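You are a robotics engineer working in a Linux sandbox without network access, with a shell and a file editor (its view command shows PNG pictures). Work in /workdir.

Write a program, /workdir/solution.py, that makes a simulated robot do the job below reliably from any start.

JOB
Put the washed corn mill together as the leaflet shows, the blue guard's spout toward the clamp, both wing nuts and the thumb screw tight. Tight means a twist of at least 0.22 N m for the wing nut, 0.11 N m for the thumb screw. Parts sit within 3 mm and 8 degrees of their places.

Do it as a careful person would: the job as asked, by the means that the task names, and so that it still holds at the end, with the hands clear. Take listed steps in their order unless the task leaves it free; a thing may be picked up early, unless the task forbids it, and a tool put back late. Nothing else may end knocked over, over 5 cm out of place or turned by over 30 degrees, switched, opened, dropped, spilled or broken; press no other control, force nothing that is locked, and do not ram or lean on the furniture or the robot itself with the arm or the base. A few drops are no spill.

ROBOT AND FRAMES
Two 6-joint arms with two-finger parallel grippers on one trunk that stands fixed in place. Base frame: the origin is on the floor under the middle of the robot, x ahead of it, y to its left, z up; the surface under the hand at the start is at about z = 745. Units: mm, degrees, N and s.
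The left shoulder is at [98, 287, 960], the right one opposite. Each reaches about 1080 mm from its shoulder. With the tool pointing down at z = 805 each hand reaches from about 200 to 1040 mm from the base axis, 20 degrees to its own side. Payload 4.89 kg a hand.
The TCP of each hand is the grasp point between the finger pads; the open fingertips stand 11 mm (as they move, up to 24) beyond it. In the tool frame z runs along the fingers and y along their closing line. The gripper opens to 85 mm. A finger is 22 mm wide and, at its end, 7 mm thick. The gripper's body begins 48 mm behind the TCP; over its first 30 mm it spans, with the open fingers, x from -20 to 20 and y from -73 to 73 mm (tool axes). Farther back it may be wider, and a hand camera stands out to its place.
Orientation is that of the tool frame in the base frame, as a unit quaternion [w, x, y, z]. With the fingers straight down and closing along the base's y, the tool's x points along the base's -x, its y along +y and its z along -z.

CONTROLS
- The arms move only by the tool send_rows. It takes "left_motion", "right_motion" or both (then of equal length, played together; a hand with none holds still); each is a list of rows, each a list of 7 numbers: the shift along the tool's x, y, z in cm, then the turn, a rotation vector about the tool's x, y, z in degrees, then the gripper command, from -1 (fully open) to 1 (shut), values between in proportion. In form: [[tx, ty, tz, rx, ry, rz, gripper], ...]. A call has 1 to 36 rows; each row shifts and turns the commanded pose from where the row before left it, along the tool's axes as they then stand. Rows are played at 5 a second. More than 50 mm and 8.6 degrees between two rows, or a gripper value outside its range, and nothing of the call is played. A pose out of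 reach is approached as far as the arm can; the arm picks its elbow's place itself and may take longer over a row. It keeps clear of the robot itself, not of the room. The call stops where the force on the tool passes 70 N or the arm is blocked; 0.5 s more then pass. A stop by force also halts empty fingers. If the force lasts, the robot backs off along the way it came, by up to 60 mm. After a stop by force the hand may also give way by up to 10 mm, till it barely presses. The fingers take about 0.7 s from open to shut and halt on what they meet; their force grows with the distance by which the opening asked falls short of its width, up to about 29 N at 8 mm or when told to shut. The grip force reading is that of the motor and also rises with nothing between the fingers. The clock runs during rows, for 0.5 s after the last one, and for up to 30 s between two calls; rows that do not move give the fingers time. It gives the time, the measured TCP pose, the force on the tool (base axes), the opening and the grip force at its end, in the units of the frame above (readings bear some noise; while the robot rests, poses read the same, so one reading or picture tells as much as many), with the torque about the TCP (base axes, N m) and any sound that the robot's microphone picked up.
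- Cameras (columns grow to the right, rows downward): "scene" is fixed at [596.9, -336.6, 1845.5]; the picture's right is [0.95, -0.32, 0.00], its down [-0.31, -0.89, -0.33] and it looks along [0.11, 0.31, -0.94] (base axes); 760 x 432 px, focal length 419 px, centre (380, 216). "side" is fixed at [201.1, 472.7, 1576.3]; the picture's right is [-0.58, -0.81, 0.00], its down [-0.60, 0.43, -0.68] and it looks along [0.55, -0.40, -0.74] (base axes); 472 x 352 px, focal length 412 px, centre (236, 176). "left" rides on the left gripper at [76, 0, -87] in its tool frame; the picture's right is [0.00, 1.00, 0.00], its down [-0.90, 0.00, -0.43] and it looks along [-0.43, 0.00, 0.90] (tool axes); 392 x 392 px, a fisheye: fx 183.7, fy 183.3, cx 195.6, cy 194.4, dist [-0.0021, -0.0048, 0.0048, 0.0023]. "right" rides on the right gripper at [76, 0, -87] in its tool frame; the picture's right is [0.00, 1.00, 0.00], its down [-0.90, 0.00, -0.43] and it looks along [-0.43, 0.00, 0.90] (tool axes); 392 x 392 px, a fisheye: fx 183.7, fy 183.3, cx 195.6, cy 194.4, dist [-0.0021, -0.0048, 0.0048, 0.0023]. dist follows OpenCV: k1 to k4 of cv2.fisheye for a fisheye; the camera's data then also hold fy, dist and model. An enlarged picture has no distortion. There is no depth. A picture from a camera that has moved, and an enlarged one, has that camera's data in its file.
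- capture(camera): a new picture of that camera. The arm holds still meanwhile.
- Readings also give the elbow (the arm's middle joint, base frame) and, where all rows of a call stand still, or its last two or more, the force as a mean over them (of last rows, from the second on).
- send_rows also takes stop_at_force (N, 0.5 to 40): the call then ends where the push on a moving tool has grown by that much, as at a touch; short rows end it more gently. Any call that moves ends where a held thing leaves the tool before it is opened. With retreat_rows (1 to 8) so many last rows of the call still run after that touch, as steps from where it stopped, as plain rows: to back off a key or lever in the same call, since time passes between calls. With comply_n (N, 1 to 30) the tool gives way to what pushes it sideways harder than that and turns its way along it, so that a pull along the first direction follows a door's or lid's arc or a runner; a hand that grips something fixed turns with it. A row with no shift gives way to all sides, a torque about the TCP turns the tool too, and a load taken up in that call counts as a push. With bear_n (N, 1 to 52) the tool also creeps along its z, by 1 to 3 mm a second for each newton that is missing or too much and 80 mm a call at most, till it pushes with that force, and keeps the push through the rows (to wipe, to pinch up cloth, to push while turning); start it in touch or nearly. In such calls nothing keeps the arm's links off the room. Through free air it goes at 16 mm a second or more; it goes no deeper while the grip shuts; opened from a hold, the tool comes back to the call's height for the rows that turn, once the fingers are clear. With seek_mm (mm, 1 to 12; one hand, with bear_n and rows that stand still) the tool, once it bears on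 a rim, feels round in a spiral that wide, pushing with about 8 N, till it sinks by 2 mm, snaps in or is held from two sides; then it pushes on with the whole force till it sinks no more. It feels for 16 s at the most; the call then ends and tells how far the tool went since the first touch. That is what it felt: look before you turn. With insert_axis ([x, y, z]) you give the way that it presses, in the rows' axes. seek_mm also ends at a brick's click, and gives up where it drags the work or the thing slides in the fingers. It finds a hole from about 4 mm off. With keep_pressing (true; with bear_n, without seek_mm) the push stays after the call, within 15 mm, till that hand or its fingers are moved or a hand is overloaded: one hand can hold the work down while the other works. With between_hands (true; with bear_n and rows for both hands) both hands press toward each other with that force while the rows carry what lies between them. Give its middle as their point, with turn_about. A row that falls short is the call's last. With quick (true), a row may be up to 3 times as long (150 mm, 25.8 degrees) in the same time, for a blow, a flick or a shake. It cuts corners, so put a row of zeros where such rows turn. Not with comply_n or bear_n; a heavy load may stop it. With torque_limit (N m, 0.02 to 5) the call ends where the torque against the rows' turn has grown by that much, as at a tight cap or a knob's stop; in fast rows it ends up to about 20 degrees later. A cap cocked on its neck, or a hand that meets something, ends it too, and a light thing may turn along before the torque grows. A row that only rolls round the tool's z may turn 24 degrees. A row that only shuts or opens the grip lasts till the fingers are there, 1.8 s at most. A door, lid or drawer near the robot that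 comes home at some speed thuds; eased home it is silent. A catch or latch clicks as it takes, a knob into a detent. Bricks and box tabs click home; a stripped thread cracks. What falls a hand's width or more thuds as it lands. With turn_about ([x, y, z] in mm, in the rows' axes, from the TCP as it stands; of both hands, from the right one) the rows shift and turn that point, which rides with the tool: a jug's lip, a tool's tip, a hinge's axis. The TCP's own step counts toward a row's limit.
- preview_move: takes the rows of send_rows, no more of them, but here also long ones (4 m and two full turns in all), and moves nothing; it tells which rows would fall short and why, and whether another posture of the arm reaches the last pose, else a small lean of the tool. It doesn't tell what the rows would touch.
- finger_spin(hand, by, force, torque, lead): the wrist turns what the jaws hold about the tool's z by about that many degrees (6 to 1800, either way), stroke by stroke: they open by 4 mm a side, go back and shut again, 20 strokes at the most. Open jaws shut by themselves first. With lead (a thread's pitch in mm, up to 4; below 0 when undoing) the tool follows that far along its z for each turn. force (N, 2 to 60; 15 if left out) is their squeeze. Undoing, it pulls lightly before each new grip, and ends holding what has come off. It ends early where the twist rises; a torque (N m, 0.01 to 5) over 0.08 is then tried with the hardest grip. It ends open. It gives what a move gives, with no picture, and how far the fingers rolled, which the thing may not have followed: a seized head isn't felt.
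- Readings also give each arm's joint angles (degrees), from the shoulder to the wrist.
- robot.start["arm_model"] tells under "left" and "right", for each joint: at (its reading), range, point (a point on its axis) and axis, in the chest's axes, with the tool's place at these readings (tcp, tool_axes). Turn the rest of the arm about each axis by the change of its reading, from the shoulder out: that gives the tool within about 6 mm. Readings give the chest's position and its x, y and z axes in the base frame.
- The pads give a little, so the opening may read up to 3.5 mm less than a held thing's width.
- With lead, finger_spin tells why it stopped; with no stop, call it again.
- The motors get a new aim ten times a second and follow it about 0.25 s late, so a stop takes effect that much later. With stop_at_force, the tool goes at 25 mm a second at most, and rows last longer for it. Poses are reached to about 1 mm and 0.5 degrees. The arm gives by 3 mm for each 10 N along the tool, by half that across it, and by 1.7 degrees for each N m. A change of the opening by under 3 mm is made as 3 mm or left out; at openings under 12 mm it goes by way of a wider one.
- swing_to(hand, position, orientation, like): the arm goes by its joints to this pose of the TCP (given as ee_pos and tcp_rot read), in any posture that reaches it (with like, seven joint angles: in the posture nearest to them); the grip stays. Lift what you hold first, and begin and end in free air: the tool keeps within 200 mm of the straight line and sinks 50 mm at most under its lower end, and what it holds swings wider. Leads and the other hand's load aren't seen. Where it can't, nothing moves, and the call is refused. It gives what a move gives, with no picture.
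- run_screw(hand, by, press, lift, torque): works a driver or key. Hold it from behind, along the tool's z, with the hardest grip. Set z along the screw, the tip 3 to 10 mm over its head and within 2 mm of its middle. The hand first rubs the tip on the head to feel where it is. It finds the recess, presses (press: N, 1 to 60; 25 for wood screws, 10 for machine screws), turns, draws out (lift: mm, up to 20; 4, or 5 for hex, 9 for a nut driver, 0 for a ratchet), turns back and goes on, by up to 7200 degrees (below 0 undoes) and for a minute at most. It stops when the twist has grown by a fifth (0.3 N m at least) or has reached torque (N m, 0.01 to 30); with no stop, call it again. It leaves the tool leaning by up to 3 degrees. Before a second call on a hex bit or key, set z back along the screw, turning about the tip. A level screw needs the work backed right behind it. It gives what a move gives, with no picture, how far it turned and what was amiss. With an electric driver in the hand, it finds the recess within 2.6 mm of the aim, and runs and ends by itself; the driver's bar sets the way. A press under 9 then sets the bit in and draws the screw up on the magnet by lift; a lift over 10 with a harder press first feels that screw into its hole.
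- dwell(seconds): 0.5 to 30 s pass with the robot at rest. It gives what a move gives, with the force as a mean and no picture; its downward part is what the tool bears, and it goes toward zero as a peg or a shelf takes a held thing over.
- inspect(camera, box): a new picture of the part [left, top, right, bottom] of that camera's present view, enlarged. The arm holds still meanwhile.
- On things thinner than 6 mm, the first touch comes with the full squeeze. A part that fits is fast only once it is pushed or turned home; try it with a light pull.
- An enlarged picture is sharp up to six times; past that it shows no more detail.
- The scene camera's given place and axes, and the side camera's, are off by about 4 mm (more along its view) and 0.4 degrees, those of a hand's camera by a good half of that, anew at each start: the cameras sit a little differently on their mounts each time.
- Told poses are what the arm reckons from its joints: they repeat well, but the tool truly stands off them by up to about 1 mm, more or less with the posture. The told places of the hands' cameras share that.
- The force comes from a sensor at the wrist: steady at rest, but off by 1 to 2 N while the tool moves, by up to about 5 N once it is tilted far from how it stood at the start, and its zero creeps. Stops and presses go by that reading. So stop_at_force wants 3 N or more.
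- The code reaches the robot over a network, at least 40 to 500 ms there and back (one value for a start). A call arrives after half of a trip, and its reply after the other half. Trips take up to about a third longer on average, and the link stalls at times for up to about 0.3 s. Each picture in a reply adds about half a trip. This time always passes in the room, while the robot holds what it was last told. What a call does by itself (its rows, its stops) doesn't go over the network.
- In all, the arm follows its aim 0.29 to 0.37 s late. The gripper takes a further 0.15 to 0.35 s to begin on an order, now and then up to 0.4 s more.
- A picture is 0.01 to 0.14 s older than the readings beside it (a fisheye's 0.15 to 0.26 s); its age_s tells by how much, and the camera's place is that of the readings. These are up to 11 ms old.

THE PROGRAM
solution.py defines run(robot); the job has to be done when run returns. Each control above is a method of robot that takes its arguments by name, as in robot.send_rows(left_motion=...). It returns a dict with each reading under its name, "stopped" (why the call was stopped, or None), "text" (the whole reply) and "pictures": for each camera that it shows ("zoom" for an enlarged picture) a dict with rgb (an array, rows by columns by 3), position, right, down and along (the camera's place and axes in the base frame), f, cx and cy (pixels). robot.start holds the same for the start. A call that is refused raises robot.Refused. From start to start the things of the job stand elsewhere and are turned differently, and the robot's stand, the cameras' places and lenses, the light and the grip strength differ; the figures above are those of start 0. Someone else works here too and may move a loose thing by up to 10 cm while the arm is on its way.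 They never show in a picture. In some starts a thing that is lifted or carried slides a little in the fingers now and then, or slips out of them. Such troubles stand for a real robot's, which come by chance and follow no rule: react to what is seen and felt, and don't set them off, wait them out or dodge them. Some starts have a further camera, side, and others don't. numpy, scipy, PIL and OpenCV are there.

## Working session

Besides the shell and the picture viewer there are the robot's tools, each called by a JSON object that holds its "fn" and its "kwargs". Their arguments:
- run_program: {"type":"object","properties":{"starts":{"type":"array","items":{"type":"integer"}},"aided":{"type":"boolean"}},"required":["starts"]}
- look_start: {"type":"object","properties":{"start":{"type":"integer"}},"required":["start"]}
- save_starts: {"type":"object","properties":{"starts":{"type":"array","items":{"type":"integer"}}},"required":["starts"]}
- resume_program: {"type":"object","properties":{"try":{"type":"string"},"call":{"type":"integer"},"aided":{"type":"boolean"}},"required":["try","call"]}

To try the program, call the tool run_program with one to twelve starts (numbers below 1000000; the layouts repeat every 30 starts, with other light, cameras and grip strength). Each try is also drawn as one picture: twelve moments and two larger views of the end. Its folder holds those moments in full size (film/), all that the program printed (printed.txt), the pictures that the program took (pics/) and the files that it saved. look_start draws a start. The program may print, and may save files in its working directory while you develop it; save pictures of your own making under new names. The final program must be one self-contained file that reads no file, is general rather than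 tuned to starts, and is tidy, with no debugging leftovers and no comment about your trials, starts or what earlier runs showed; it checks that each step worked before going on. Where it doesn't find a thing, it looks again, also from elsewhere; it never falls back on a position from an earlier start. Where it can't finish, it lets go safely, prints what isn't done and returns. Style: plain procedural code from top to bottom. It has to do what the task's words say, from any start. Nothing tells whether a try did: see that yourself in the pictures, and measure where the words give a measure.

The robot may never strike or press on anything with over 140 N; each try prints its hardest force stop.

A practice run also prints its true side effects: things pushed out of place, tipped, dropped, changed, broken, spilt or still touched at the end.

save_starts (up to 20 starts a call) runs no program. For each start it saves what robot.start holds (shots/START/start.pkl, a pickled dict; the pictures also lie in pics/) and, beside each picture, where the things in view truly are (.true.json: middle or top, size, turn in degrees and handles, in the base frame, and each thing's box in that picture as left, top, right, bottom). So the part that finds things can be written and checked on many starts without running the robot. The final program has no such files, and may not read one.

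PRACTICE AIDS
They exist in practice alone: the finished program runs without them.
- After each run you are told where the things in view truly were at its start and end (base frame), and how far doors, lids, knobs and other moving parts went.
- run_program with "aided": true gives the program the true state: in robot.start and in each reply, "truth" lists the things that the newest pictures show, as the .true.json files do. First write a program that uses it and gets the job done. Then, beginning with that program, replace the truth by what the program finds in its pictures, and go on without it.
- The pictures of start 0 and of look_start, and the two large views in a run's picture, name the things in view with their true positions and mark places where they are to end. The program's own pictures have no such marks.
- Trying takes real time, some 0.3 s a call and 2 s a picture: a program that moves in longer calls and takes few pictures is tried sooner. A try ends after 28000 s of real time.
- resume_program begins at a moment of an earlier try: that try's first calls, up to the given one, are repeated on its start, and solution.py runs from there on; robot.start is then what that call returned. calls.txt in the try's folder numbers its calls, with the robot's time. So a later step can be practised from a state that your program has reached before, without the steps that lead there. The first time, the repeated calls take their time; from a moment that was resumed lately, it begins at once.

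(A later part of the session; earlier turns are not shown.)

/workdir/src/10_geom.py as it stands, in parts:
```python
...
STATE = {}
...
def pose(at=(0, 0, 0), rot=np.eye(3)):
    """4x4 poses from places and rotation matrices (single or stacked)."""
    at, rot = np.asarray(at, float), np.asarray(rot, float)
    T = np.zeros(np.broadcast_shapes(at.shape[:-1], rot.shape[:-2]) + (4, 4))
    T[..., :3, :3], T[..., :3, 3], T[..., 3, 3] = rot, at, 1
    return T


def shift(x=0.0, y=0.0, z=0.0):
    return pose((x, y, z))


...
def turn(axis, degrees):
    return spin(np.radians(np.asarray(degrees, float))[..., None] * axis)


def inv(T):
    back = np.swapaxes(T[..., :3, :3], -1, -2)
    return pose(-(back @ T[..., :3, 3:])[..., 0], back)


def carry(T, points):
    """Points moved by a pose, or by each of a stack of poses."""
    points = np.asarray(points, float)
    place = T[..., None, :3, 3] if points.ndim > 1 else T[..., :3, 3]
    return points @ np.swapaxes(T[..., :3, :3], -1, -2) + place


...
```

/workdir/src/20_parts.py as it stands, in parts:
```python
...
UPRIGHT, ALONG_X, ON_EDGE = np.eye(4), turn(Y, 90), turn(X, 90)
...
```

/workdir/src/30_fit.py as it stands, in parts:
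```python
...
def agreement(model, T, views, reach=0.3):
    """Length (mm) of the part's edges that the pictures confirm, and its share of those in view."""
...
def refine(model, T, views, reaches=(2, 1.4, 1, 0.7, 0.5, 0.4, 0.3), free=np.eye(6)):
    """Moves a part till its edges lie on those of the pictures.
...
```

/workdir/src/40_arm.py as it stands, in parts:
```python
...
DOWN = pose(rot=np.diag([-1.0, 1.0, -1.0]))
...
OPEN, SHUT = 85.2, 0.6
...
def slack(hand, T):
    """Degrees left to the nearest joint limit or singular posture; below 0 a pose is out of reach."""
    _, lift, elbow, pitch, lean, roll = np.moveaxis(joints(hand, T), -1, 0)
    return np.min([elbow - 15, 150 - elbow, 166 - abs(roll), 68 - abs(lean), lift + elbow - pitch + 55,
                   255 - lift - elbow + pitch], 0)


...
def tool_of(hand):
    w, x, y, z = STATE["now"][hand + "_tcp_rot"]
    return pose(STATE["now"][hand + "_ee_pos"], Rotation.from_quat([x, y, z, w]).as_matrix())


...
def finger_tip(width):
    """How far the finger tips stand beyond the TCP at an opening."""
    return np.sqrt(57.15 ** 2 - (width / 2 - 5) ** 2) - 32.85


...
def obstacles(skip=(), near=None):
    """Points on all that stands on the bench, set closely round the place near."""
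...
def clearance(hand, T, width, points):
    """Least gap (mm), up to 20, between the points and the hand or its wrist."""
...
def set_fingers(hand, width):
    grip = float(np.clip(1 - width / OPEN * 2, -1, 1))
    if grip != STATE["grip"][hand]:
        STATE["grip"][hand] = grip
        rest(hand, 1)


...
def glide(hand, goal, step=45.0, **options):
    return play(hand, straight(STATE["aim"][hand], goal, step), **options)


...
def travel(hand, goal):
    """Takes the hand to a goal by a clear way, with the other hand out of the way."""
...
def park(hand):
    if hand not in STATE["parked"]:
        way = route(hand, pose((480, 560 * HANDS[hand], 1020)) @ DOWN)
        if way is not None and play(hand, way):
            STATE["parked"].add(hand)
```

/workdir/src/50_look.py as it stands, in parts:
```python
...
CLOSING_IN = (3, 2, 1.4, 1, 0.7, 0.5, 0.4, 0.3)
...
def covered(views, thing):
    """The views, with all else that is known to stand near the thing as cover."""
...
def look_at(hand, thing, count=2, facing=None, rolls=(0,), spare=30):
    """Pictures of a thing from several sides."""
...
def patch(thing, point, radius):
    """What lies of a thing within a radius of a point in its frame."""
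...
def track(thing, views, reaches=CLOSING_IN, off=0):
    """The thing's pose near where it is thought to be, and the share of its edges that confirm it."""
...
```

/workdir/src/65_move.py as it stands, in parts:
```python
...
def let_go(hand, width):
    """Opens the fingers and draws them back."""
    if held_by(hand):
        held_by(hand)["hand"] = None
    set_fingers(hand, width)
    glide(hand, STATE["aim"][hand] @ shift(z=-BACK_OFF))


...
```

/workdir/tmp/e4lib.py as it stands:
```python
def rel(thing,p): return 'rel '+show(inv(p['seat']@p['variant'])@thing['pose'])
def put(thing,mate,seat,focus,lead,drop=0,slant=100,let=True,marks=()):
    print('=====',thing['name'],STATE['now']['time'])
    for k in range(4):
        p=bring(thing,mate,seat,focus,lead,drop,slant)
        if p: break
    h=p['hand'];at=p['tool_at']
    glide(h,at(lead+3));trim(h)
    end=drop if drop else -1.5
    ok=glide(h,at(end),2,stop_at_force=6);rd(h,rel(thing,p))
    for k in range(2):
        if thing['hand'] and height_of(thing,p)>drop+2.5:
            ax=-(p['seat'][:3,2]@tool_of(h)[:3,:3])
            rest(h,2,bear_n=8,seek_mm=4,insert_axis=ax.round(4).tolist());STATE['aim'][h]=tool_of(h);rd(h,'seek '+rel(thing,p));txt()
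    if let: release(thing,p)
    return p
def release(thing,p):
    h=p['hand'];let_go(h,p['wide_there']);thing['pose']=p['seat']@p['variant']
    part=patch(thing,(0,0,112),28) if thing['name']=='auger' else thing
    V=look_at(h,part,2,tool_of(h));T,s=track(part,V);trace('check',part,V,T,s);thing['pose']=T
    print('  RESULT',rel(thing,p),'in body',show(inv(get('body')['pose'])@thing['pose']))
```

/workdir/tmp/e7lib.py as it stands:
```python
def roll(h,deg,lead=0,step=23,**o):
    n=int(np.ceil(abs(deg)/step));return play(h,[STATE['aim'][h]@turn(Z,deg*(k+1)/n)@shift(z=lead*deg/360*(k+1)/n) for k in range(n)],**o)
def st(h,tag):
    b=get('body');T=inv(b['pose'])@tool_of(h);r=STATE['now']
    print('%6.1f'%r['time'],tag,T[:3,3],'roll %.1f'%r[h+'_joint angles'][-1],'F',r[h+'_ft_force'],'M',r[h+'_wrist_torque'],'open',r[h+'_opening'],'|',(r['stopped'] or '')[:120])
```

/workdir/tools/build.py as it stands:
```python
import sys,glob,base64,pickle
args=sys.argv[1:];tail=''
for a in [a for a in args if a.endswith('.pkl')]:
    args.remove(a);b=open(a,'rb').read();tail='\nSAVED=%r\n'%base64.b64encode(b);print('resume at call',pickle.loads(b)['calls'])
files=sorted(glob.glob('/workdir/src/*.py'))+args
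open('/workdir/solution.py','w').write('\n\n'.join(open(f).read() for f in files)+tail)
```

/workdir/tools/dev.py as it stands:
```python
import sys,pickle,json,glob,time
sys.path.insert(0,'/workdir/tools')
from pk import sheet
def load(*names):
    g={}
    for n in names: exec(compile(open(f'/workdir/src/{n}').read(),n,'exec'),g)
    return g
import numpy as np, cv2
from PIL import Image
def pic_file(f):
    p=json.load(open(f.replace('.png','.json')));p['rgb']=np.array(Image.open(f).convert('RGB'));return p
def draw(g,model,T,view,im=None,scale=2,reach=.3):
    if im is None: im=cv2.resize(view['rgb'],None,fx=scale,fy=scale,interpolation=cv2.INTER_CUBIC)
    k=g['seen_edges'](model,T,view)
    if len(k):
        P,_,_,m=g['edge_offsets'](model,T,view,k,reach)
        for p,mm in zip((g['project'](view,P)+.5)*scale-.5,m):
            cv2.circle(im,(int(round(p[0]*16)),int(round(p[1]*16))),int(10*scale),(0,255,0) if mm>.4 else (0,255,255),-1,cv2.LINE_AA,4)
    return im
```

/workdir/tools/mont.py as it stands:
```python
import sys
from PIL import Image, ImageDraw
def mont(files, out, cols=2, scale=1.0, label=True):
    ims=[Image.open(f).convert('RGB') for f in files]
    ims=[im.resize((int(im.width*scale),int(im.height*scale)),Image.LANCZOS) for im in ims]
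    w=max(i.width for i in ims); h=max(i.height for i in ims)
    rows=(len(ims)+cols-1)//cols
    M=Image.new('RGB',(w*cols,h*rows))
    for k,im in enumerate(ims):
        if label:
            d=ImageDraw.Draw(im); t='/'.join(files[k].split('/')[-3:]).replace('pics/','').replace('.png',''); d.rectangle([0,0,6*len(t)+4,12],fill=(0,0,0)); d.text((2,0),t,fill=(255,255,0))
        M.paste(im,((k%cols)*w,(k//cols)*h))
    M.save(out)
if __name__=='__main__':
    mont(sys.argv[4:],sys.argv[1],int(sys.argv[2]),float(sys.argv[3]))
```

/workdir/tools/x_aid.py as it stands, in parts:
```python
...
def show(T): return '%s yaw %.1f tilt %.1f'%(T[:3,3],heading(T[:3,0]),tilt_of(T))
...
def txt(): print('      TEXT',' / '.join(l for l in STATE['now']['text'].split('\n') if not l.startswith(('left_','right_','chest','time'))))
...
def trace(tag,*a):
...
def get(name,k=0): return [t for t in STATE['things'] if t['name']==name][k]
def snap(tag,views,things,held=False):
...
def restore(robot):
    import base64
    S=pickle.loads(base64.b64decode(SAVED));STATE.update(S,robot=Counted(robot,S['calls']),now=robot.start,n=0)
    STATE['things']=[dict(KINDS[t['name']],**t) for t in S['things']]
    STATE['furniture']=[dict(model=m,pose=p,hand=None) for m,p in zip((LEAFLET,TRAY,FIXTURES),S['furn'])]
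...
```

View /workdir/tmp/a.png

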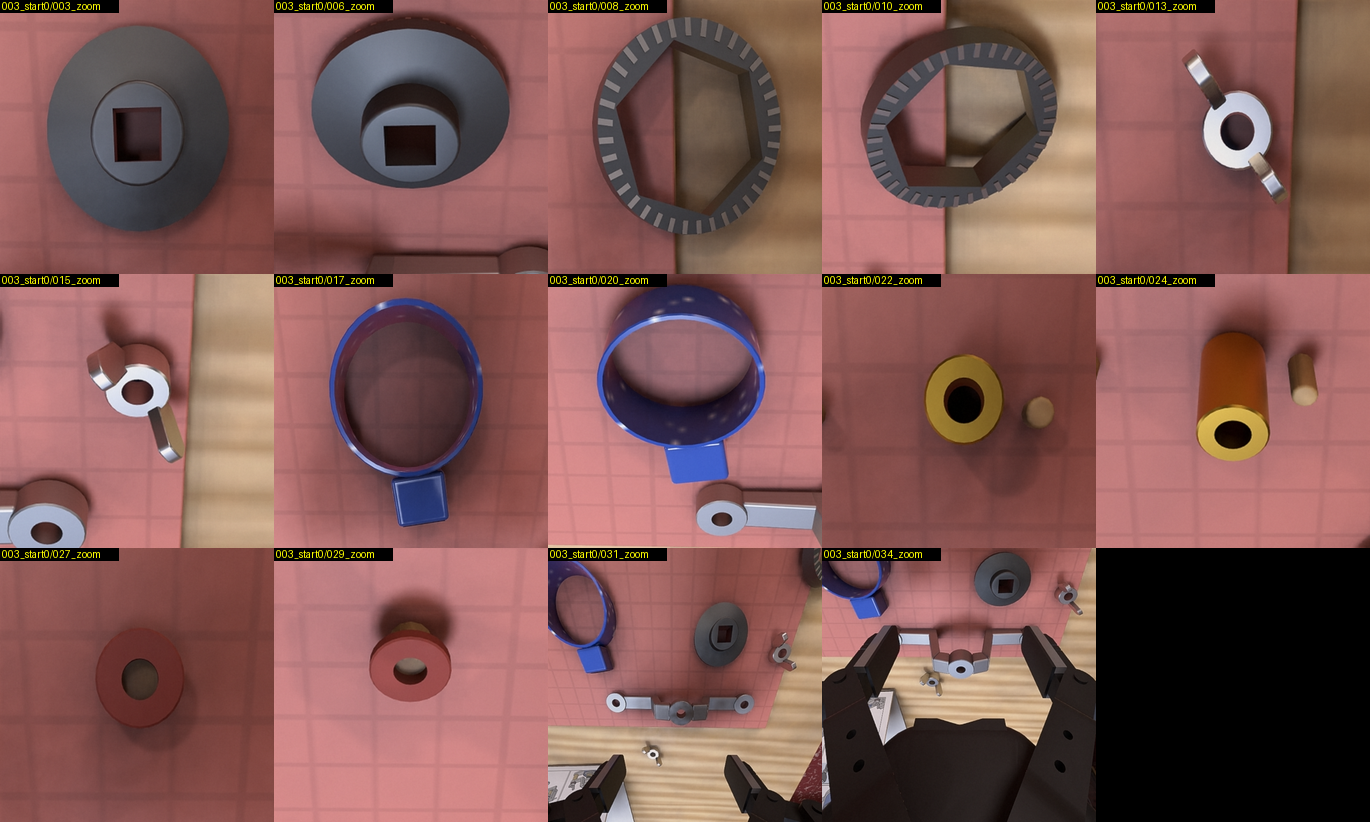

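```bash
cd /workdir && ./py tools/mont.py tmp/a.png 4 1 runs/002_start0/pics/*zoom.png
```

```text
(no output)
```

View /workdir/tmp/a.png

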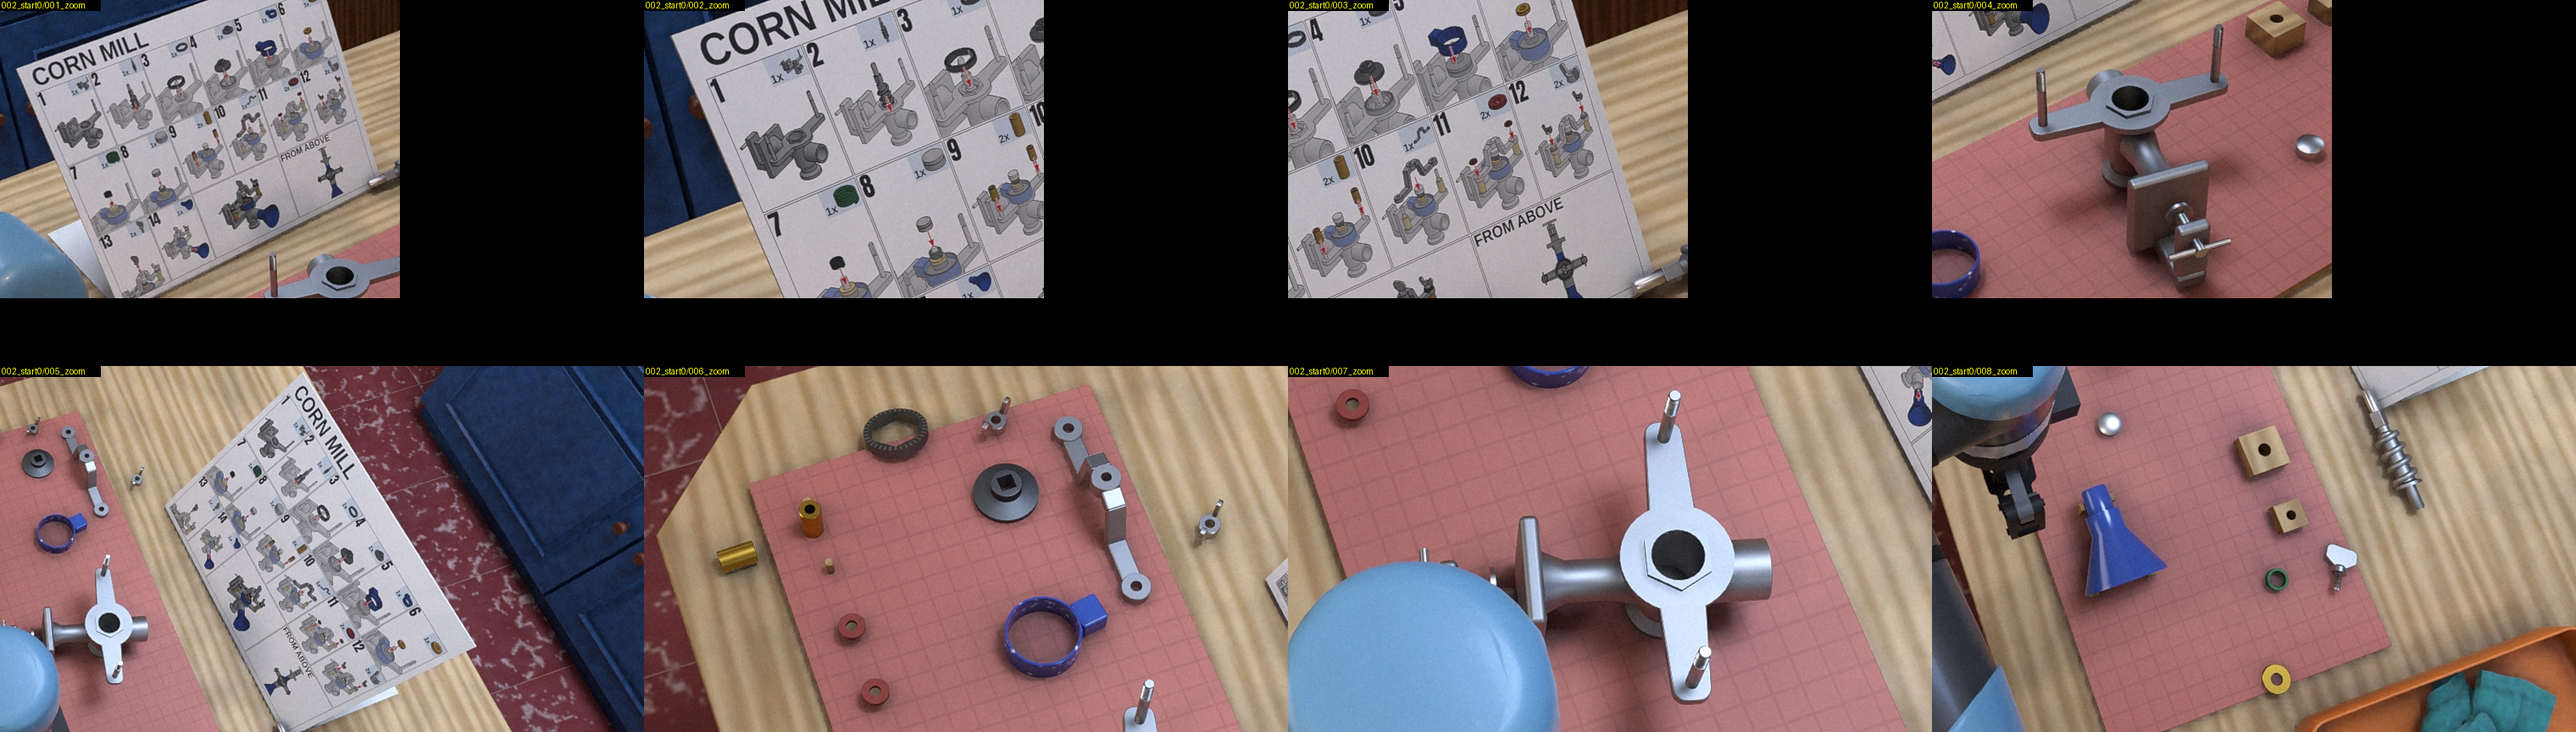

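```bash
cd /workdir && cat > tmp/e7.py <<'EOF'
def run(robot):
    restore(robot);STATE['loud']=1
    b=get('body');s=get('hopper')
    let_go('right',58)
    b['pose']=shift(804.15,-14.8,754.3)@turn(Z,149.8);B=b['pose'];s['pose']=B@shift(33,0,55)@ALONG_X
    def best(h,Ts):
        Ts=np.array(Ts);k=np.argmax([min(slack(h,T),30)+min(clearance(h,T@shift(z=-30),40,obstacles()),10) for T in Ts]);print(h,slack(h,Ts),k);return Ts[k]
    T=best('right',[B@shift(-86.3,y,74)@turn(Z,a)@DOWN@shift(z=6-finger_tip(10)) for a in (90,-90) for y in (-22,22)])
    set_fingers('right',26);print(travel('right',T@shift(z=-40)));glide('right',T,5,stop_at_force=8);set_fingers('right',0);st('right','hold')
    STATE['parked'].add('right')
    h='left'
    T=best(h,[B@shift(71,0,55)@turn(Y,20)@turn(Z,a)@DOWN@shift(z=10-finger_tip(36)) for a in (0,180)])
    set_fingers(h,56);print(travel(h,T@shift(z=-40)));glide(h,T,5,stop_at_force=8);set_fingers(h,0);st(h,'hold')
    for k in range(14):
        glide(h,pose(-1.5*B[:3,0])@STATE['aim'][h]);st(h,'push');st('right','   ');txt()
        if np.linalg.norm(STATE['now'][h+'_ft_force'])>34: break
    glide(h,tool_of(h));let_go(h,56);park(h);glide('right',tool_of('right'));let_go('right',26)
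    h='right';set_fingers(h,OPEN)
    V=look_at(h,s,2);T,sh=track(s,V,off=2);trace('check',s,V,T,sh);s['pose']=T
    B,sh=track(b,V);trace('check',b,V,B,sh)
    print('in body',show(inv(B)@T),(inv(B)@T)[:3,2])
EOF
sed -i "s/^def txt(): print('      TEXT',' \/ '.join(l for l in STATE\['now'\]\['text'\].split('\\\\n') if not l.startswith(('left_','right_','chest','time'))))/def txt():\n    t=' \/ '.join(l for l in STATE['now']['text'].split('\\\\n') if not l.startswith(('left_','right_','chest','time','left joints allow','right joints allow')))\n    if t: print('      TEXT',t)/" tools/x_aid.py; grep -n "def txt" -A2 tools/x_aid.py
./py tools/build.py tools/x_aid.py tmp/e4lib.py tmp/e7lib.py tmp/e7.py runs/031_start9/cp_hopper2.pkl
```

```text
8:def txt():
9-    t=' / '.join(l for l in STATE['now']['text'].split('\n') if not l.startswith(('left_','right_','chest','time','left joints allow','right joints allow')))
10-    if t: print('      TEXT',t)
resume at call 694
```

{"fn": "resume_program", "kwargs": {"try": "031_start9", "call": 694, "aided": true}}

```text
start 9: the program ran to its end; ended at 1378 s after 34 calls; force stops 0; side effects: none; picture: runs/032_start9/film.png
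truly, at the start (base frame, mm): mill body middle [836.0, -21.0, 826.0], turned -1.0 degrees; auger middle [827.0, -159.0, 769.0], turned 107.0 degrees; ring burr middle [902.0, 385.0, 758.0], turned -49.0 degrees; hub burr middle [884.0, 271.0, 763.0], turned -89.0 degrees; meal guard middle [896.0, 177.0, 765.0], turned -179.0 degrees; thrust ring middle [1017.0, -357.0, 757.0], turned 140.0 degrees; mill spring middle [963.0, -390.0, 761.0], turned -28.0 degrees; thrust cup middle [1067.0, -337.0, 760.0], turned 158.0 degrees; mill yoke middle [1048.0, 377.0, 779.0], turned -13.0 degrees; spacer sleeve middle [828.0, 398.0, 769.0], turned -30.0 degrees; fibre washer middle [804.0, 240.0, 766.0], turned -89.0 degrees; spacer sleeve middle [831.0, 340.0, 769.0], turned 156.0 degrees; fibre washer middle [805.0, 180.0, 766.0], turned -89.0 degrees; mill hopper middle [837.0, -269.0, 796.0], turned 91.0 degrees; wing nut middle [961.0, 348.0, 764.0], turned -89.0 degrees; wing nut middle [940.0, 244.0, 764.0], turned 76.0 degrees
truly, at the end (base frame, mm): mill body middle [849.0, -40.0, 826.0], turned 149.0 degrees; hub burr middle [808.0, -17.0, 857.0], turned -117.0 degrees; meal guard middle [816.0, -21.0, 850.0], turned 149.0 degrees; thrust ring middle [808.0, -17.0, 870.0], turned 140.0 degrees; mill spring middle [806.0, -18.0, 880.0], turned -8.0 degrees; thrust cup middle [807.0, -17.0, 893.0], turned 169.0 degrees; mill yoke middle [808.0, -17.0, 894.0], turned -31.0 degrees; spacer sleeve middle [848.0, 51.0, 854.0], turned -69.0 degrees; fibre washer middle [769.0, -84.0, 881.0], turned 49.0 degrees; spacer sleeve middle [768.0, -83.0, 854.0], turned 131.0 degrees; fibre washer middle [847.0, 50.0, 881.0], turned -105.0 degrees; mill hopper middle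 [737.0, 27.0, 806.0], turned 32.0 degrees; wing nut middle [768.0, -83.0, 893.0], turned 124.0 degrees; wing nut middle [941.0, 244.0, 764.0], turned 76.0 degrees; thumb screw middle [808.0, -17.0, 925.0], turned 108.0 degrees; red board middle [919.0, -28.0, 770.0], turned -89.0 degrees
n 12.0 | 
1341.0 push [75.89  0.32 67.5 ] roll -10.3 F [-7.1, 4.5, 2.0] M [-0.03, -0.05, -0.12] open 36.5 | 
1341.0     [-86.51  22.89  92.8 ] roll 134.1 F [-1.6, -2.8, 1.3] M [0.08, -0.17, 0.06] open 12.0 | 
1342.1 push [75.48  0.43 67.5 ] roll -10.2 F [-12.9, 7.7, 4.5] M [0.01, 0.05, -0.1] open 36.0 | 
1342.1     [-86.68  22.79  92.8 ] roll 134.1 F [0.5, -2.8, 0.7] M [0.11, 0.04, 0.09] open 12.0 | 
1343.3 push [74.79  0.02 67.5 ] roll -10.2 F [-15.0, 8.3, 5.0] M [0.0, 0.09, -0.1] open 36.0 | 
1343.3     [-87.31  22.89  92.8 ] roll 134.1 F [2.6, -3.1, 0.6] M [0.11, 0.03, 0.07] open 12.0 | 
1344.4 push [73.75  0.23 67.6 ] roll -10.2 F [-15.2, 10.4, 5.4] M [-0.1, 0.03, -0.13] open 36.0 | 
1344.4     [-88.07  22.79  92.8 ] roll 134.1 F [4.7, -4.2, 0.2] M [0.18, -0.27, 0.12] open 12.0 | 
1345.6 push [72.77  0.12 67.6 ] roll -10.2 F [-18.1, 10.5, 4.2] M [0.05, -0.02, -0.12] open 36.0 | 
1345.6     [-88.98  22.96  92.9 ] roll 134.1 F [6.3, -4.5, 0.3] M [-0.07, -0.19, 0.06] open 12.0 | 
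1346.7 push [72.41  0.14 67.6 ] roll -10.3 F [-20.2, 11.9, 6.6] M [0.01, 0.06, -0.14] open 36.0 | 
1346.7     [-89.25  23.03  92.9 ] roll 134.1 F [7.3, -5.1, 0.3] M [0.11, -0.17, 0.03] open 12.0 | 
1347.9 push [71.1   0.19 67.4 ] roll -10.3 F [-20.8, 13.3, 4.8] M [-0.01, 0.1, -0.19] open 36.0 | 
1347.9     [-90.37  23.77  92.6 ] roll 134.2 F [9.3, -7.0, 0.1] M [0.1, -0.32, 0.07] open 12.0 | 
1349.0 push [69.7   0.42 67.3 ] roll -10.3 F [-23.7, 14.9, 4.8] M [0.08, 0.13, -0.22] open 35.5 | 
1349.0     [-91.64  23.96  92.9 ] roll 134.2 F [11.8, -9.1, -0.1] M [0.08, -0.21, -0.01] open 12.0 | 
1350.2 push [68.99  0.24 67.4 ] roll -10.4 F [-26.1, 15.1, 5.6] M [0.15, 0.09, -0.22] open 35.5 | 
1350.2     [-92.32  24.14  92.9 ] roll 134.3 F [13.2, -9.8, 0.1] M [0.12, -0.2, -0.07] open 12.0 | 
1351.3 push [68.27  0.28 67.6 ] roll -10.4 F [-26.8, 16.2, 6.4] M [0.07, 0.2, -0.29] open 35.5 | 
1351.3     [-92.83  24.42  92.8 ] roll 134.3 F [14.1, -10.7, 0.2] M [0.02, -0.3, -0.07] open 12.0 | 
1352.5 push [67.32  0.53 67.4 ] roll -10.4 F [-28.6, 17.7, 7.0] M [0.04, 0.27, -0.28] open 35.5 | 
1352.5     [-93.52  24.6   92.8 ] roll 134.3 F [16.9, -11.3, -0.1] M [0.08, -0.42, -0.09] open 12.0 | 
1377.0 check   hopper [776.58   0.72 810.75] yaw -105.4 tilt 94.8 moved [ 2.08  0.44 -2.58] [-15.6   3.9  -2.9] share 0.75 2
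1377.0 check   body [804.68 -16.67 759.  ] yaw 148.8 tilt 0.0 moved [ 0.12 -2.56  4.7 ] [ 0.  0. -1.] share 0.38 2
in body [33.05 -0.34 51.75] yaw 105.7 tilt 94.8 [ 1.   -0.02 -0.08]
```

```bash
cd /workdir
grep -h "mount " runs/01[6-9]*/printed.txt runs/020*/printed.txt | awk '{print $3, $(NF-7),$(NF-6),$(NF-5)}' | tr '\n' ';' | cut -c1-1500; echo; grep -h "RESULT\|check \|target \|rel \[" runs/020_start9/printed.txt runs/021_start9/printed.txt runs/023_start9/printed.txt | cut -c1-170
```

```text
left 910.77 -240.76 754.51];right 909.9 -240.32 753.28];left 692.06 -209.35 753.95];right 692.11 -209.17 753.71];left 837.56 -159.49 753.95];right 838.37 -158.93 753.29];left [887.6 3.65 754.04];right [886.37 4.34 752.68];left [801.11 20.31 753.91];right 21.94 753.3 ];left [747.19 -14.13 754.17];right [746.69 -14.34 752.83];left [803.25 -43.16 754.11];right -42.86 753.72] [0.72;left [883.09 -22.78 753.22];right [883.49 -21.77 753.91];

 302.0 target  body [799.73 -12.89 754.38] yaw 150.3 tilt 0.0 moved [-1.68 -0.05  0.  ] [ 0.   0.  -0.6] share 0.62 1
   314.8 rel [0.75 0.14 7.94] yaw 0.0 tilt 0.4 [790.9, -7.1, 881.9] F [-0.9, 1.1, -4.3] M [-0.21, -0.23, -0.05] open 12.0 | 
 322.3 check   auger [800.42 -14.17 756.05] yaw 151.0 tilt 0.0 moved [ 0.69 -1.28 -1.33] [0.  0.  0.7] share 0.67 2
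  RESULT rel [-1.23  0.77 -1.33] yaw 0.7 tilt 0.0 in body [0.22 1.65 1.67] yaw 0.1 tilt 0.0
 349.3 target  body [800.22 -13.32 754.38] yaw 150.4 tilt 0.0 moved [-1.19 -0.48  0.  ] [ 0.   0.  -0.5] share 0.65 1
   358.8 rel [-0.24  0.37 -0.04] yaw -0.1 tilt 0.2 [799.5, -13.0, 861.5] F [-0.2, 0.0, -0.2] M [0.01, -0.03, 0.01] open 47.2 | 
 366.6 check   ring burr [800.43 -13.24 838.48] yaw -29.8 tilt 0.0 moved [ 0.21  0.08 -0.9 ] [ 0.   0.  -0.2] share 0.69 2
  RESULT rel [ 0.14  0.17 -0.9 ] yaw -0.2 tilt 0.0 in body [ 0.66  0.83 84.1 ] yaw 179.3 tilt 0.0
 403.0 target  auger [800.64 -13.38 756.05] yaw 155.3 tilt 0.0 moved [ 0.22  0.79 -0.  ] [0.  0.  4.3] share 0.30 1
   411.1 rel [ 0.38  0.1  -0.67] yaw -0.1 tilt 0.2 [800.6, -13.1, 881.5] F [-0.1, -0.4, -1.1] M [-0.05, 0.02, 0.0] open 26.0 | 
 418.2 check   hub burr [800.15 -13.31 847.61] yaw 64.2 tilt 0.0 moved [-0.49  0.07  0.56] [ 0.  0. -1.] share 0.75 2
  RESULT rel [-0.14  0.47  0.56] yaw -1.0 tilt 0.0 in body [ 0.88  1.03 93.22] yaw -86.7 tilt 0.0
 444.6 target  body [800.14 -13.44 754.38] yaw 150.5 tilt 0.0 moved [-1.28 -0.6   0.  ] [ 0.   0.  -0.4] share 0.59 1
   453.9 rel [-0.05 -0.48 -0.25] yaw 0.2 tilt 0.2 [799.9, -12.7, 861.2] F [0.7, 0.1, 0.2] M [-0.02, 0.1, 0.0] open 62.5 | 
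 461.0 check   guard [800.62 -12.94 837.96] yaw 150.6 tilt 0.0 moved [ 0.5   0.53 -1.42] [0.  0.  0.2] share 0.70 2
  RESULT rel [-0.17 -0.67 -1.42] yaw 0.2 tilt 0.0 in body [ 0.65  0.47 83.58] yaw -0.3 tilt 0.0
 544.8 target  auger [802.42 -11.68 756.05] yaw 151.0 tilt 0.0 moved [2.01 2.49 0.  ] [0. 0. 0.] share 0.63 1
   551.0 rel [-0.09  0.3   1.18] yaw -0.0 tilt 0.3 [795.5, -15.4, 893.1] F [-1.3, 0.4, 5.3] M [-0.09, -0.03, -0.03] open 26.0 | 
 558.5 check   thrust ring [801.05 -12.61 868.81] yaw 60.2 tilt 0.0 moved [-1.38 -0.93  2.75] [ 0.   0.  14.2] share 0.71 2
  RESULT rel [-1.63  0.34  2.75] yaw 14.2 tilt 0.0 in body [  0.43  -0.02 114.42] yaw -90.7 tilt 0.0
 584.9 target  auger [802.5  -11.96 756.05] yaw 151.0 tilt 0.0 moved [2.08 2.21 0.  ] [0. 0. 0.] share 0.64 1
   590.5 rel [-0.12 -0.24 -1.22] yaw 0.1 tilt 0.2 [796.1, -13.1, 901.9] F [-0.9, -0.5, 0.2] M [0.07, -0.13, -0.01] open 20.8 | 
 598.4 check   spring [800.13 -12.92 873.14] yaw 45.9 tilt 0.0 moved [-2.37 -0.96  1.08] [  0.    0.  -15.1] share 0.63 2
  RESULT rel [-1.99  1.61  1.08] yaw -15.1 tilt 0.0 in body [  1.08   0.69 118.75] yaw -105.0 tilt 0.0
 621.9 target  auger [802.59 -12.25 756.05] yaw 151.0 tilt 0.0 moved [2.17 1.92 0.  ] [0. 0. 0.] share 0.64 1
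   626.0 rel [ 0.25  0.1  -0.39] yaw -0.2 tilt 0.3 [795.8, -14.3, 913.9] F [-1.2, 0.8, 3.5] M [-0.08, -0.24, -0.07] open 24.5 | 
 633.2 check   cup [799.85 -12.67 887.04] yaw 30.3 tilt 0.0 moved [-2.74 -0.42  0.99] [ 0.   0.  -0.7] share 0.81 2
  RESULT rel [-2.57  1.05  0.99] yaw -0.7 tilt 0.0 in body [  1.45   0.61 132.66] yaw -120.6 tilt 0.0
 665.3 target  body [800.26 -13.51 754.38] yaw 150.9 tilt 0.0 moved [-1.15 -0.67  0.  ] [0. 0. 0.] share 0.76 1
   672.8 rel [-0.06 -0.21 18.78] yaw -0.2 tilt 0.1 [761.9, -81.6, 891.2] F [-0.6, -0.6, 0.1] M [0.1, -0.13, 0.01] open 16.5 | 
 681.1 check   sleeve [762.08 -82.05 838.  ] yaw -27.6 tilt 0.0 moved [-0.25 -0.38 -1.39] [0.  0.  1.5] share 0.83 2
  RESULT rel [-0.04 -0.46 -1.39] yaw 1.5 tilt 0.0 in body [ 0.72 79.6  83.61] yaw -178.5 tilt 0.0
 706.5 target  body [802.21 -14.01 754.38] yaw 150.9 tilt 0.0 moved [ 0.8  -1.18  0.  ] [0. 0. 0.] share 0.74 1
   714.1 rel [-0.21 -0.04 19.34] yaw 0.1 tilt 0.1 [839.3, 54.5, 892.1] F [-0.4, -0.6, 0.2] M [0.09, -0.05, 0.02] open 18.0 | 
 721.8 check   sleeve [839.25  54.88 837.81] yaw -58.2 tilt 0.0 moved [-0.89  0.74 -1.58] [0.  0.  0.9] share 0.84 2
  RESULT rel [-1.09 -0.39 -1.58] yaw 0.9 tilt 0.0 in body [ -0.13 -77.58  83.42] yaw 150.9 tilt 0.0
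 750.0 target  body [800.14 -13.59 754.38] yaw 151.1 tilt 0.0 moved [-1.27 -0.75 -0.  ] [0.  0.  0.2] share 0.56 1
   756.7 rel [-0.76 -0.31 -0.76] yaw -0.2 tilt 0.1 [795.1, -11.0, 927.8] F [-2.1, 0.5, -1.5] M [0.01, -0.23, -0.1] open 28.5 | 
 764.6 check   yoke [801.   -13.94 868.82] yaw 151.0 tilt 0.0 moved [ 0.86 -0.36 -0.57] [ 0.   0.  -0.1] share 0.68 2
  RESULT rel [-0.93 -0.1  -0.57] yaw -0.1 tilt 0.0 in body [ -0.18   1.16 114.43] yaw 0.1 tilt 0.0
 792.8 target  body [801.06 -13.41 754.38] yaw 150.9 tilt 0.0 moved [-0.35 -0.57  0.  ] [0. 0. 0.] share 0.53 1
   797.7 rel [-0.45  0.12  5.41] yaw 0.0 tilt 0.1 [762.9, -81.2, 905.2] F [-0.3, -0.7, 1.2] M [0.11, -0.05, -0.01] open 22.0 | 
 806.1 check   washer [762.97 -80.56 878.47] yaw -80.0 tilt 0.0 moved [-0.16  1.01 -0.42] [ 0.   0.  -5.9] share 0.80 2
  RESULT rel [-1.02  0.12 -0.42] yaw -5.9 tilt 0.0 in body [  0.67  77.87 124.08] yaw 129.1 tilt 0.0
 830.8 target  body [800.3  -13.41 754.38] yaw 150.9 tilt 0.0 moved [-1.11 -0.57  0.  ] [0. 0. 0.] share 0.57 1
   835.7 rel [-0.12 -0.1   6.1 ] yaw -0.0 tilt 0.1 [838.1, 54.9, 905.6] F [-0.2, -0.6, 1.0] M [0.11, -0.05, 0.01] open 22.0 | 
 844.1 check   washer [838.27  54.96 878.57] yaw -79.1 tilt 0.0 moved [ 0.04  0.21 -0.32] [ 0.  0. 10.] share 0.76 2
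  RESULT rel [-0.21  0.04 -0.32] yaw 10.0 tilt 0.0 in body [  0.76 -77.16 124.18] yaw 130.0 tilt 0.0
 872.0 target  body [800.03 -12.96 754.38] yaw 150.9 tilt 0.0 moved [-1.39 -0.12  0.  ] [0. 0. 0.] share 0.62 1
   877.9 rel [ 0.33  0.31 -4.11] yaw -0.3 tilt 0.2 [762.2, -80.9, 914.9] F [0.0, -1.0, 1.0] M [0.05, -0.03, 0.0] open 18.0 | 
```

```bash
cd /workdir && cat tools/mock.py; cat tmp/f2.py; cat tools/scans.py
```

```text
from dev import *
import glob,os
def world(extra=('tools/x_aid.py',)):
    g={}
    for f in sorted(glob.glob('/workdir/src/*.py'))+['/workdir/'+e for e in extra]: exec(compile(open(f).read(),f,'exec'),g)
    return g
class Mock:
    Refused=Exception
    def __init__(s,g,start):
        from truth import truth
        s.g=g;s.start=pickle.load(open(f'/workdir/shots/{start}/start.pkl','rb'));s.start['truth']=truth(start);s.r=dict(s.start)
    def send_rows(s,**k):
        g=s.g;R=g['Rotation'];r=s.r=dict(s.r,stopped=None)
        for h in g['HANDS']:
            if h+'_motion' in k:
                w,x,y,z=r[h+'_tcp_rot'];T=g['pose'](r[h+'_ee_pos'],R.from_quat([x,y,z,w]).as_matrix())
                for row in k[h+'_motion']:
                    assert np.linalg.norm(row[:3])<=5 and (np.linalg.norm(row[3:6])<=8.6 or (np.linalg.norm(row[:5])<1e-3 and abs(row[5])<=24)),row
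                    T=T@g['pose'](np.array(row[:3])*10)@g['spin'](np.radians(row[3:6]));r['time']+=.2
                x,y,z,w=R.from_matrix(T[:3,:3]).as_quat();r[h+'_tcp_rot']=[w,x,y,z];r[h+'_ee_pos']=list(T[:3,3]);r[h+'_opening']=42.6*(1-row[6])
        r['time']+=.7;return r
from scans import *
g=world(); globals().update(g)
verbose=[a for a in sys.argv[1:] if not a.isdigit()];log=[];tr=g['trace']
def trace2(tag,*a):
    if tag=='merit': log.append((a[2]+a[3],carry(a[1],a[0]['model']['middle'])))
    tr(tag,*a)
g['trace']=trace2
for s in [int(a) for a in sys.argv[1:] if a.isdigit()] or HAVE:
    d=scan_of(g,s);V=d['views'];t0=time.time();m=[]
    for t in STATE['things']:
        STATE['loud']=t['name'] in verbose;log.clear();find(t,V)
        tru=[u['centre'] for u in d['truth'] if NAMES.get(u['name'])==t['name']] or [middle_of(t)]
        ok=[min(np.linalg.norm(p-c) for c in tru)<t['model']['radius'] for _,p in log]
        m.append('%s %.0f:%.0f'%(t['name'][:3],*[100*max([v for (v,_),o in zip(log,ok) if o==w]+[0]) for w in (True,False)]))
    print(s,'%.0fs'%(time.time()-t0),end=' ');against_truth();print('     ',' '.join(m),flush=True)
    pickle.dump([(t['name'],t['pose']) for t in STATE['things']],open(f'tmp/found{s}.pkl','wb'))
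from mock import *
def scan_of(g,s):
    S=g['STATE'];f=sorted(glob.glob(f'/workdir/runs/*_start{s}/scanned.pkl'))
    if f: d=pickle.load(open(f[-1],'rb'))
    else:
        d=pickle.load(open(sorted(glob.glob(f'/workdir/runs/*_start{s}/scan.pkl'))[-1],'rb'));B,L=pickle.load(open('/workdir/tmp/furn.pkl','rb'))[s];d.update(bench=B,leaflet=L)
    r=Mock(g,s);d['truth']=d['truth'] or r.start['truth'];r.start['truth']=d['truth'];g['begin'](g['Counted'](r));S['mount'].update(d['mount']);g['furnish'](d['bench'],d['leaflet'],0)
    for v in d['views']: v['tone']=cv2.GaussianBlur(np.log(v['rgb'].astype(np.float32)+25),(0,0),0.8);v['distances']=g['edge_distances'](v['tone'])
    S['mat colour']={h:g['mat_colour']([v for v in d['views'] if v['camera']==h]) for h in g['HANDS']}
    d['views']=g['without_known'](d['views'],None)
    return d
HAVE=sorted({int(f.split('start')[1].split('/')[0]) for f in glob.glob('/workdir/runs/*/scan*.pkl')})
def crop(g,t,T,v,half=100,scale=2,reach=.6):
    im=draw(g,t['model'],T,v,scale=scale,reach=reach);c=(g['project'](v,g['carry'](T,t['model']['middle']))*scale).astype(int);c=np.clip(c,half,int(392*scale)-half);return im[c[1]-half:c[1]+half,c[0]-half:c[0]+half]
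```

```bash
cd /workdir && cat > tmp/e7.py <<'EOF'
def run(robot):
    restore(robot);STATE['loud']=1
    b=get('body');s=get('hopper');h='right'
    let_go('right',58)
    b['pose']=shift(804.15,-14.8,754.3)@turn(Z,149.8);B=b['pose'];s['pose']=B@shift(33.8,0,56)@turn(Y,94.6)
    def check():
        set_fingers(h,OPEN)
        V=look_at(h,patch(s,(0,0,30),50),2);T,sh=track(s,V,off=2);s['pose']=T
        W=covered(V,b);B=refine(b['model'],b['pose'],W,CLOSING_IN);b['pose']=B;snap('c',V,[s,b])
        print('in body',show(inv(B)@T),'middle',carry(inv(B)@T,s['model']['middle']),show(B),sh,agreement(b['model'],B,W))
    check()
    for z,w in ((50,70),(80,30)):
        B=b['pose'];Ts=B@shift(148,0,z)@turn(Z,[0,180])@DOWN@shift(z=-finger_tip(w));T=Ts[np.argmax(slack(h,Ts))]
        set_fingers(h,w);print(travel(h,T@shift(z=-60)));glide(h,T,5,stop_at_force=8)
        glide(h,pose(-14*B[:3,0])@T,0.7,stop_at_force=4);st(h,'push')
        for k in range(5):
            glide(h,pose(-0.6*B[:3,0])@STATE['aim'][h]);st(h,'push')
            if np.linalg.norm(STATE['now'][h+'_ft_force'])>8: break
        glide(h,T,1);glide(h,T@shift(z=-60))
        check()
EOF
./py tools/build.py tools/x_aid.py tmp/e4lib.py tmp/e7lib.py tmp/e7.py runs/031_start9/cp_hopper2.pkl
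```

```text
resume at call 694
```

{"fn": "resume_program", "kwargs": {"try": "031_start9", "call": 694, "aided": true}}

```text
start 9: the program ran to its end; ended at 1392 s after 41 calls; force stops 0; side effects: none; picture: runs/033_start9/film.png
truly, at the start (base frame, mm): mill body middle [836.0, -21.0, 826.0], turned -1.0 degrees; auger middle [827.0, -159.0, 769.0], turned 107.0 degrees; ring burr middle [902.0, 385.0, 758.0], turned -49.0 degrees; hub burr middle [884.0, 271.0, 763.0], turned -89.0 degrees; meal guard middle [896.0, 177.0, 765.0], turned -179.0 degrees; thrust ring middle [1017.0, -357.0, 757.0], turned 140.0 degrees; mill spring middle [963.0, -390.0, 761.0], turned -28.0 degrees; thrust cup middle [1067.0, -337.0, 760.0], turned 158.0 degrees; mill yoke middle [1048.0, 377.0, 779.0], turned -13.0 degrees; spacer sleeve middle [828.0, 398.0, 769.0], turned -30.0 degrees; fibre washer middle [804.0, 240.0, 766.0], turned -89.0 degrees; spacer sleeve middle [831.0, 340.0, 769.0], turned 156.0 degrees; fibre washer middle [805.0, 180.0, 766.0], turned -89.0 degrees; mill hopper middle [837.0, -269.0, 796.0], turned 91.0 degrees; wing nut middle [961.0, 348.0, 764.0], turned -89.0 degrees; wing nut middle [940.0, 244.0, 764.0], turned 76.0 degrees
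truly, at the end (base frame, mm): mill body middle [846.0, -38.0, 826.0], turned 150.0 degrees; hub burr middle [804.0, -15.0, 857.0], turned -116.0 degrees; meal guard middle [813.0, -19.0, 850.0], turned 150.0 degrees; thrust ring middle [804.0, -15.0, 870.0], turned 140.0 degrees; mill spring middle [803.0, -16.0, 880.0], turned -7.0 degrees; thrust cup middle [804.0, -15.0, 893.0], turned 172.0 degrees; mill yoke middle [805.0, -15.0, 894.0], turned -30.0 degrees; spacer sleeve middle [844.0, 53.0, 854.0], turned -68.0 degrees; fibre washer middle [767.0, -82.0, 881.0], turned 50.0 degrees; spacer sleeve middle [765.0, -82.0, 854.0], turned 132.0 degrees; fibre washer middle [843.0, 53.0, 881.0], turned -104.0 degrees; mill hopper middle [735.0, 26.0, 807.0], turned 46.0 degrees; wing nut middle [766.0, -82.0, 893.0], turned 125.0 degrees; wing nut middle [941.0, 244.0, 764.0], turned 76.0 degrees; thumb screw middle [805.0, -15.0, 925.0], turned 109.0 degrees; red board middle [919.0, -28.0, 770.0], turned -89.0 degrees
in body [34.28  0.43 55.16] yaw 157.7 tilt 93.9 middle [81.99 -1.2  51.88] [804.69 -15.56 754.53] yaw 150.2 tilt 0.7 0.6158005243111265 (np.float64(536.20087402425), np.float64(0.5902695662970608))
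True
1338.4 push [141.56   0.85  65.11] roll 57.2 F [-0.6, -0.2, 0.0] M [0.03, -0.1, 0.02] open 70.0 | 
1339.5 push [141.47   0.8   65.11] roll 57.2 F [-0.4, -0.1, 0.1] M [0.03, -0.07, 0.02] open 70.0 | 
1340.7 push [140.96   1.09  65.61] roll 57.1 F [-2.8, 1.6, 1.1] M [-0.03, -0.11, 0.03] open 70.0 | 
1341.8 push [140.96   1.09  65.61] roll 57.1 F [-2.6, 1.6, 1.1] M [-0.03, -0.11, 0.03] open 70.0 | 
1343.0 push [140.17   0.65  66.91] roll 57.1 F [-4.8, 1.9, 2.0] M [-0.03, -0.1, -0.06] open 70.0 | 
1344.1 push [140.22   0.56  66.81] roll 57.2 F [-5.0, 1.8, 2.2] M [-0.01, -0.13, -0.04] open 70.0 | 
in body [33.15  0.11 55.69] yaw 115.9 tilt 93.4 middle [80.92 -0.2  52.87] [805.07 -14.15 753.98] yaw 150.5 tilt 0.4 0.6408143868729343 (np.float64(386.7667026889657), np.float64(0.5075678512978553))
True
1372.4 push [141.27   0.46 103.15] roll 56.7 F [-2.3, 0.2, 1.1] M [0.08, -0.13, -0.01] open 29.5 | 
1373.6 push [140.61   0.2  103.75] roll 56.8 F [-2.5, 0.1, 1.1] M [0.06, -0.12, -0.03] open 30.0 | 
1374.7 push [139.92   0.61 104.15] roll 56.7 F [-3.0, 0.3, 1.3] M [0.07, -0.09, -0.04] open 30.0 | 
1375.9 push [139.73   0.74 104.05] roll 56.7 F [-2.8, 0.3, 1.3] M [0.08, -0.07, -0.03] open 30.0 | 
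1377.0 push [139.16   0.53 103.45] roll 56.7 F [-3.6, 1.0, 1.0] M [0.11, -0.08, -0.06] open 29.5 | 
1378.2 push [139.11   0.62 103.45] roll 56.7 F [-3.6, 1.0, 1.2] M [0.11, -0.07, -0.05] open 30.0 | 
in body [33.21 -0.17 56.25] yaw 108.5 tilt 93.7 middle [80.96  0.01 53.15] [804.85 -14.74 754.07] yaw 150.2 tilt 0.1 0.6820353873585765 (np.float64(509.1984319425079), np.float64(0.5003915408240055))
```

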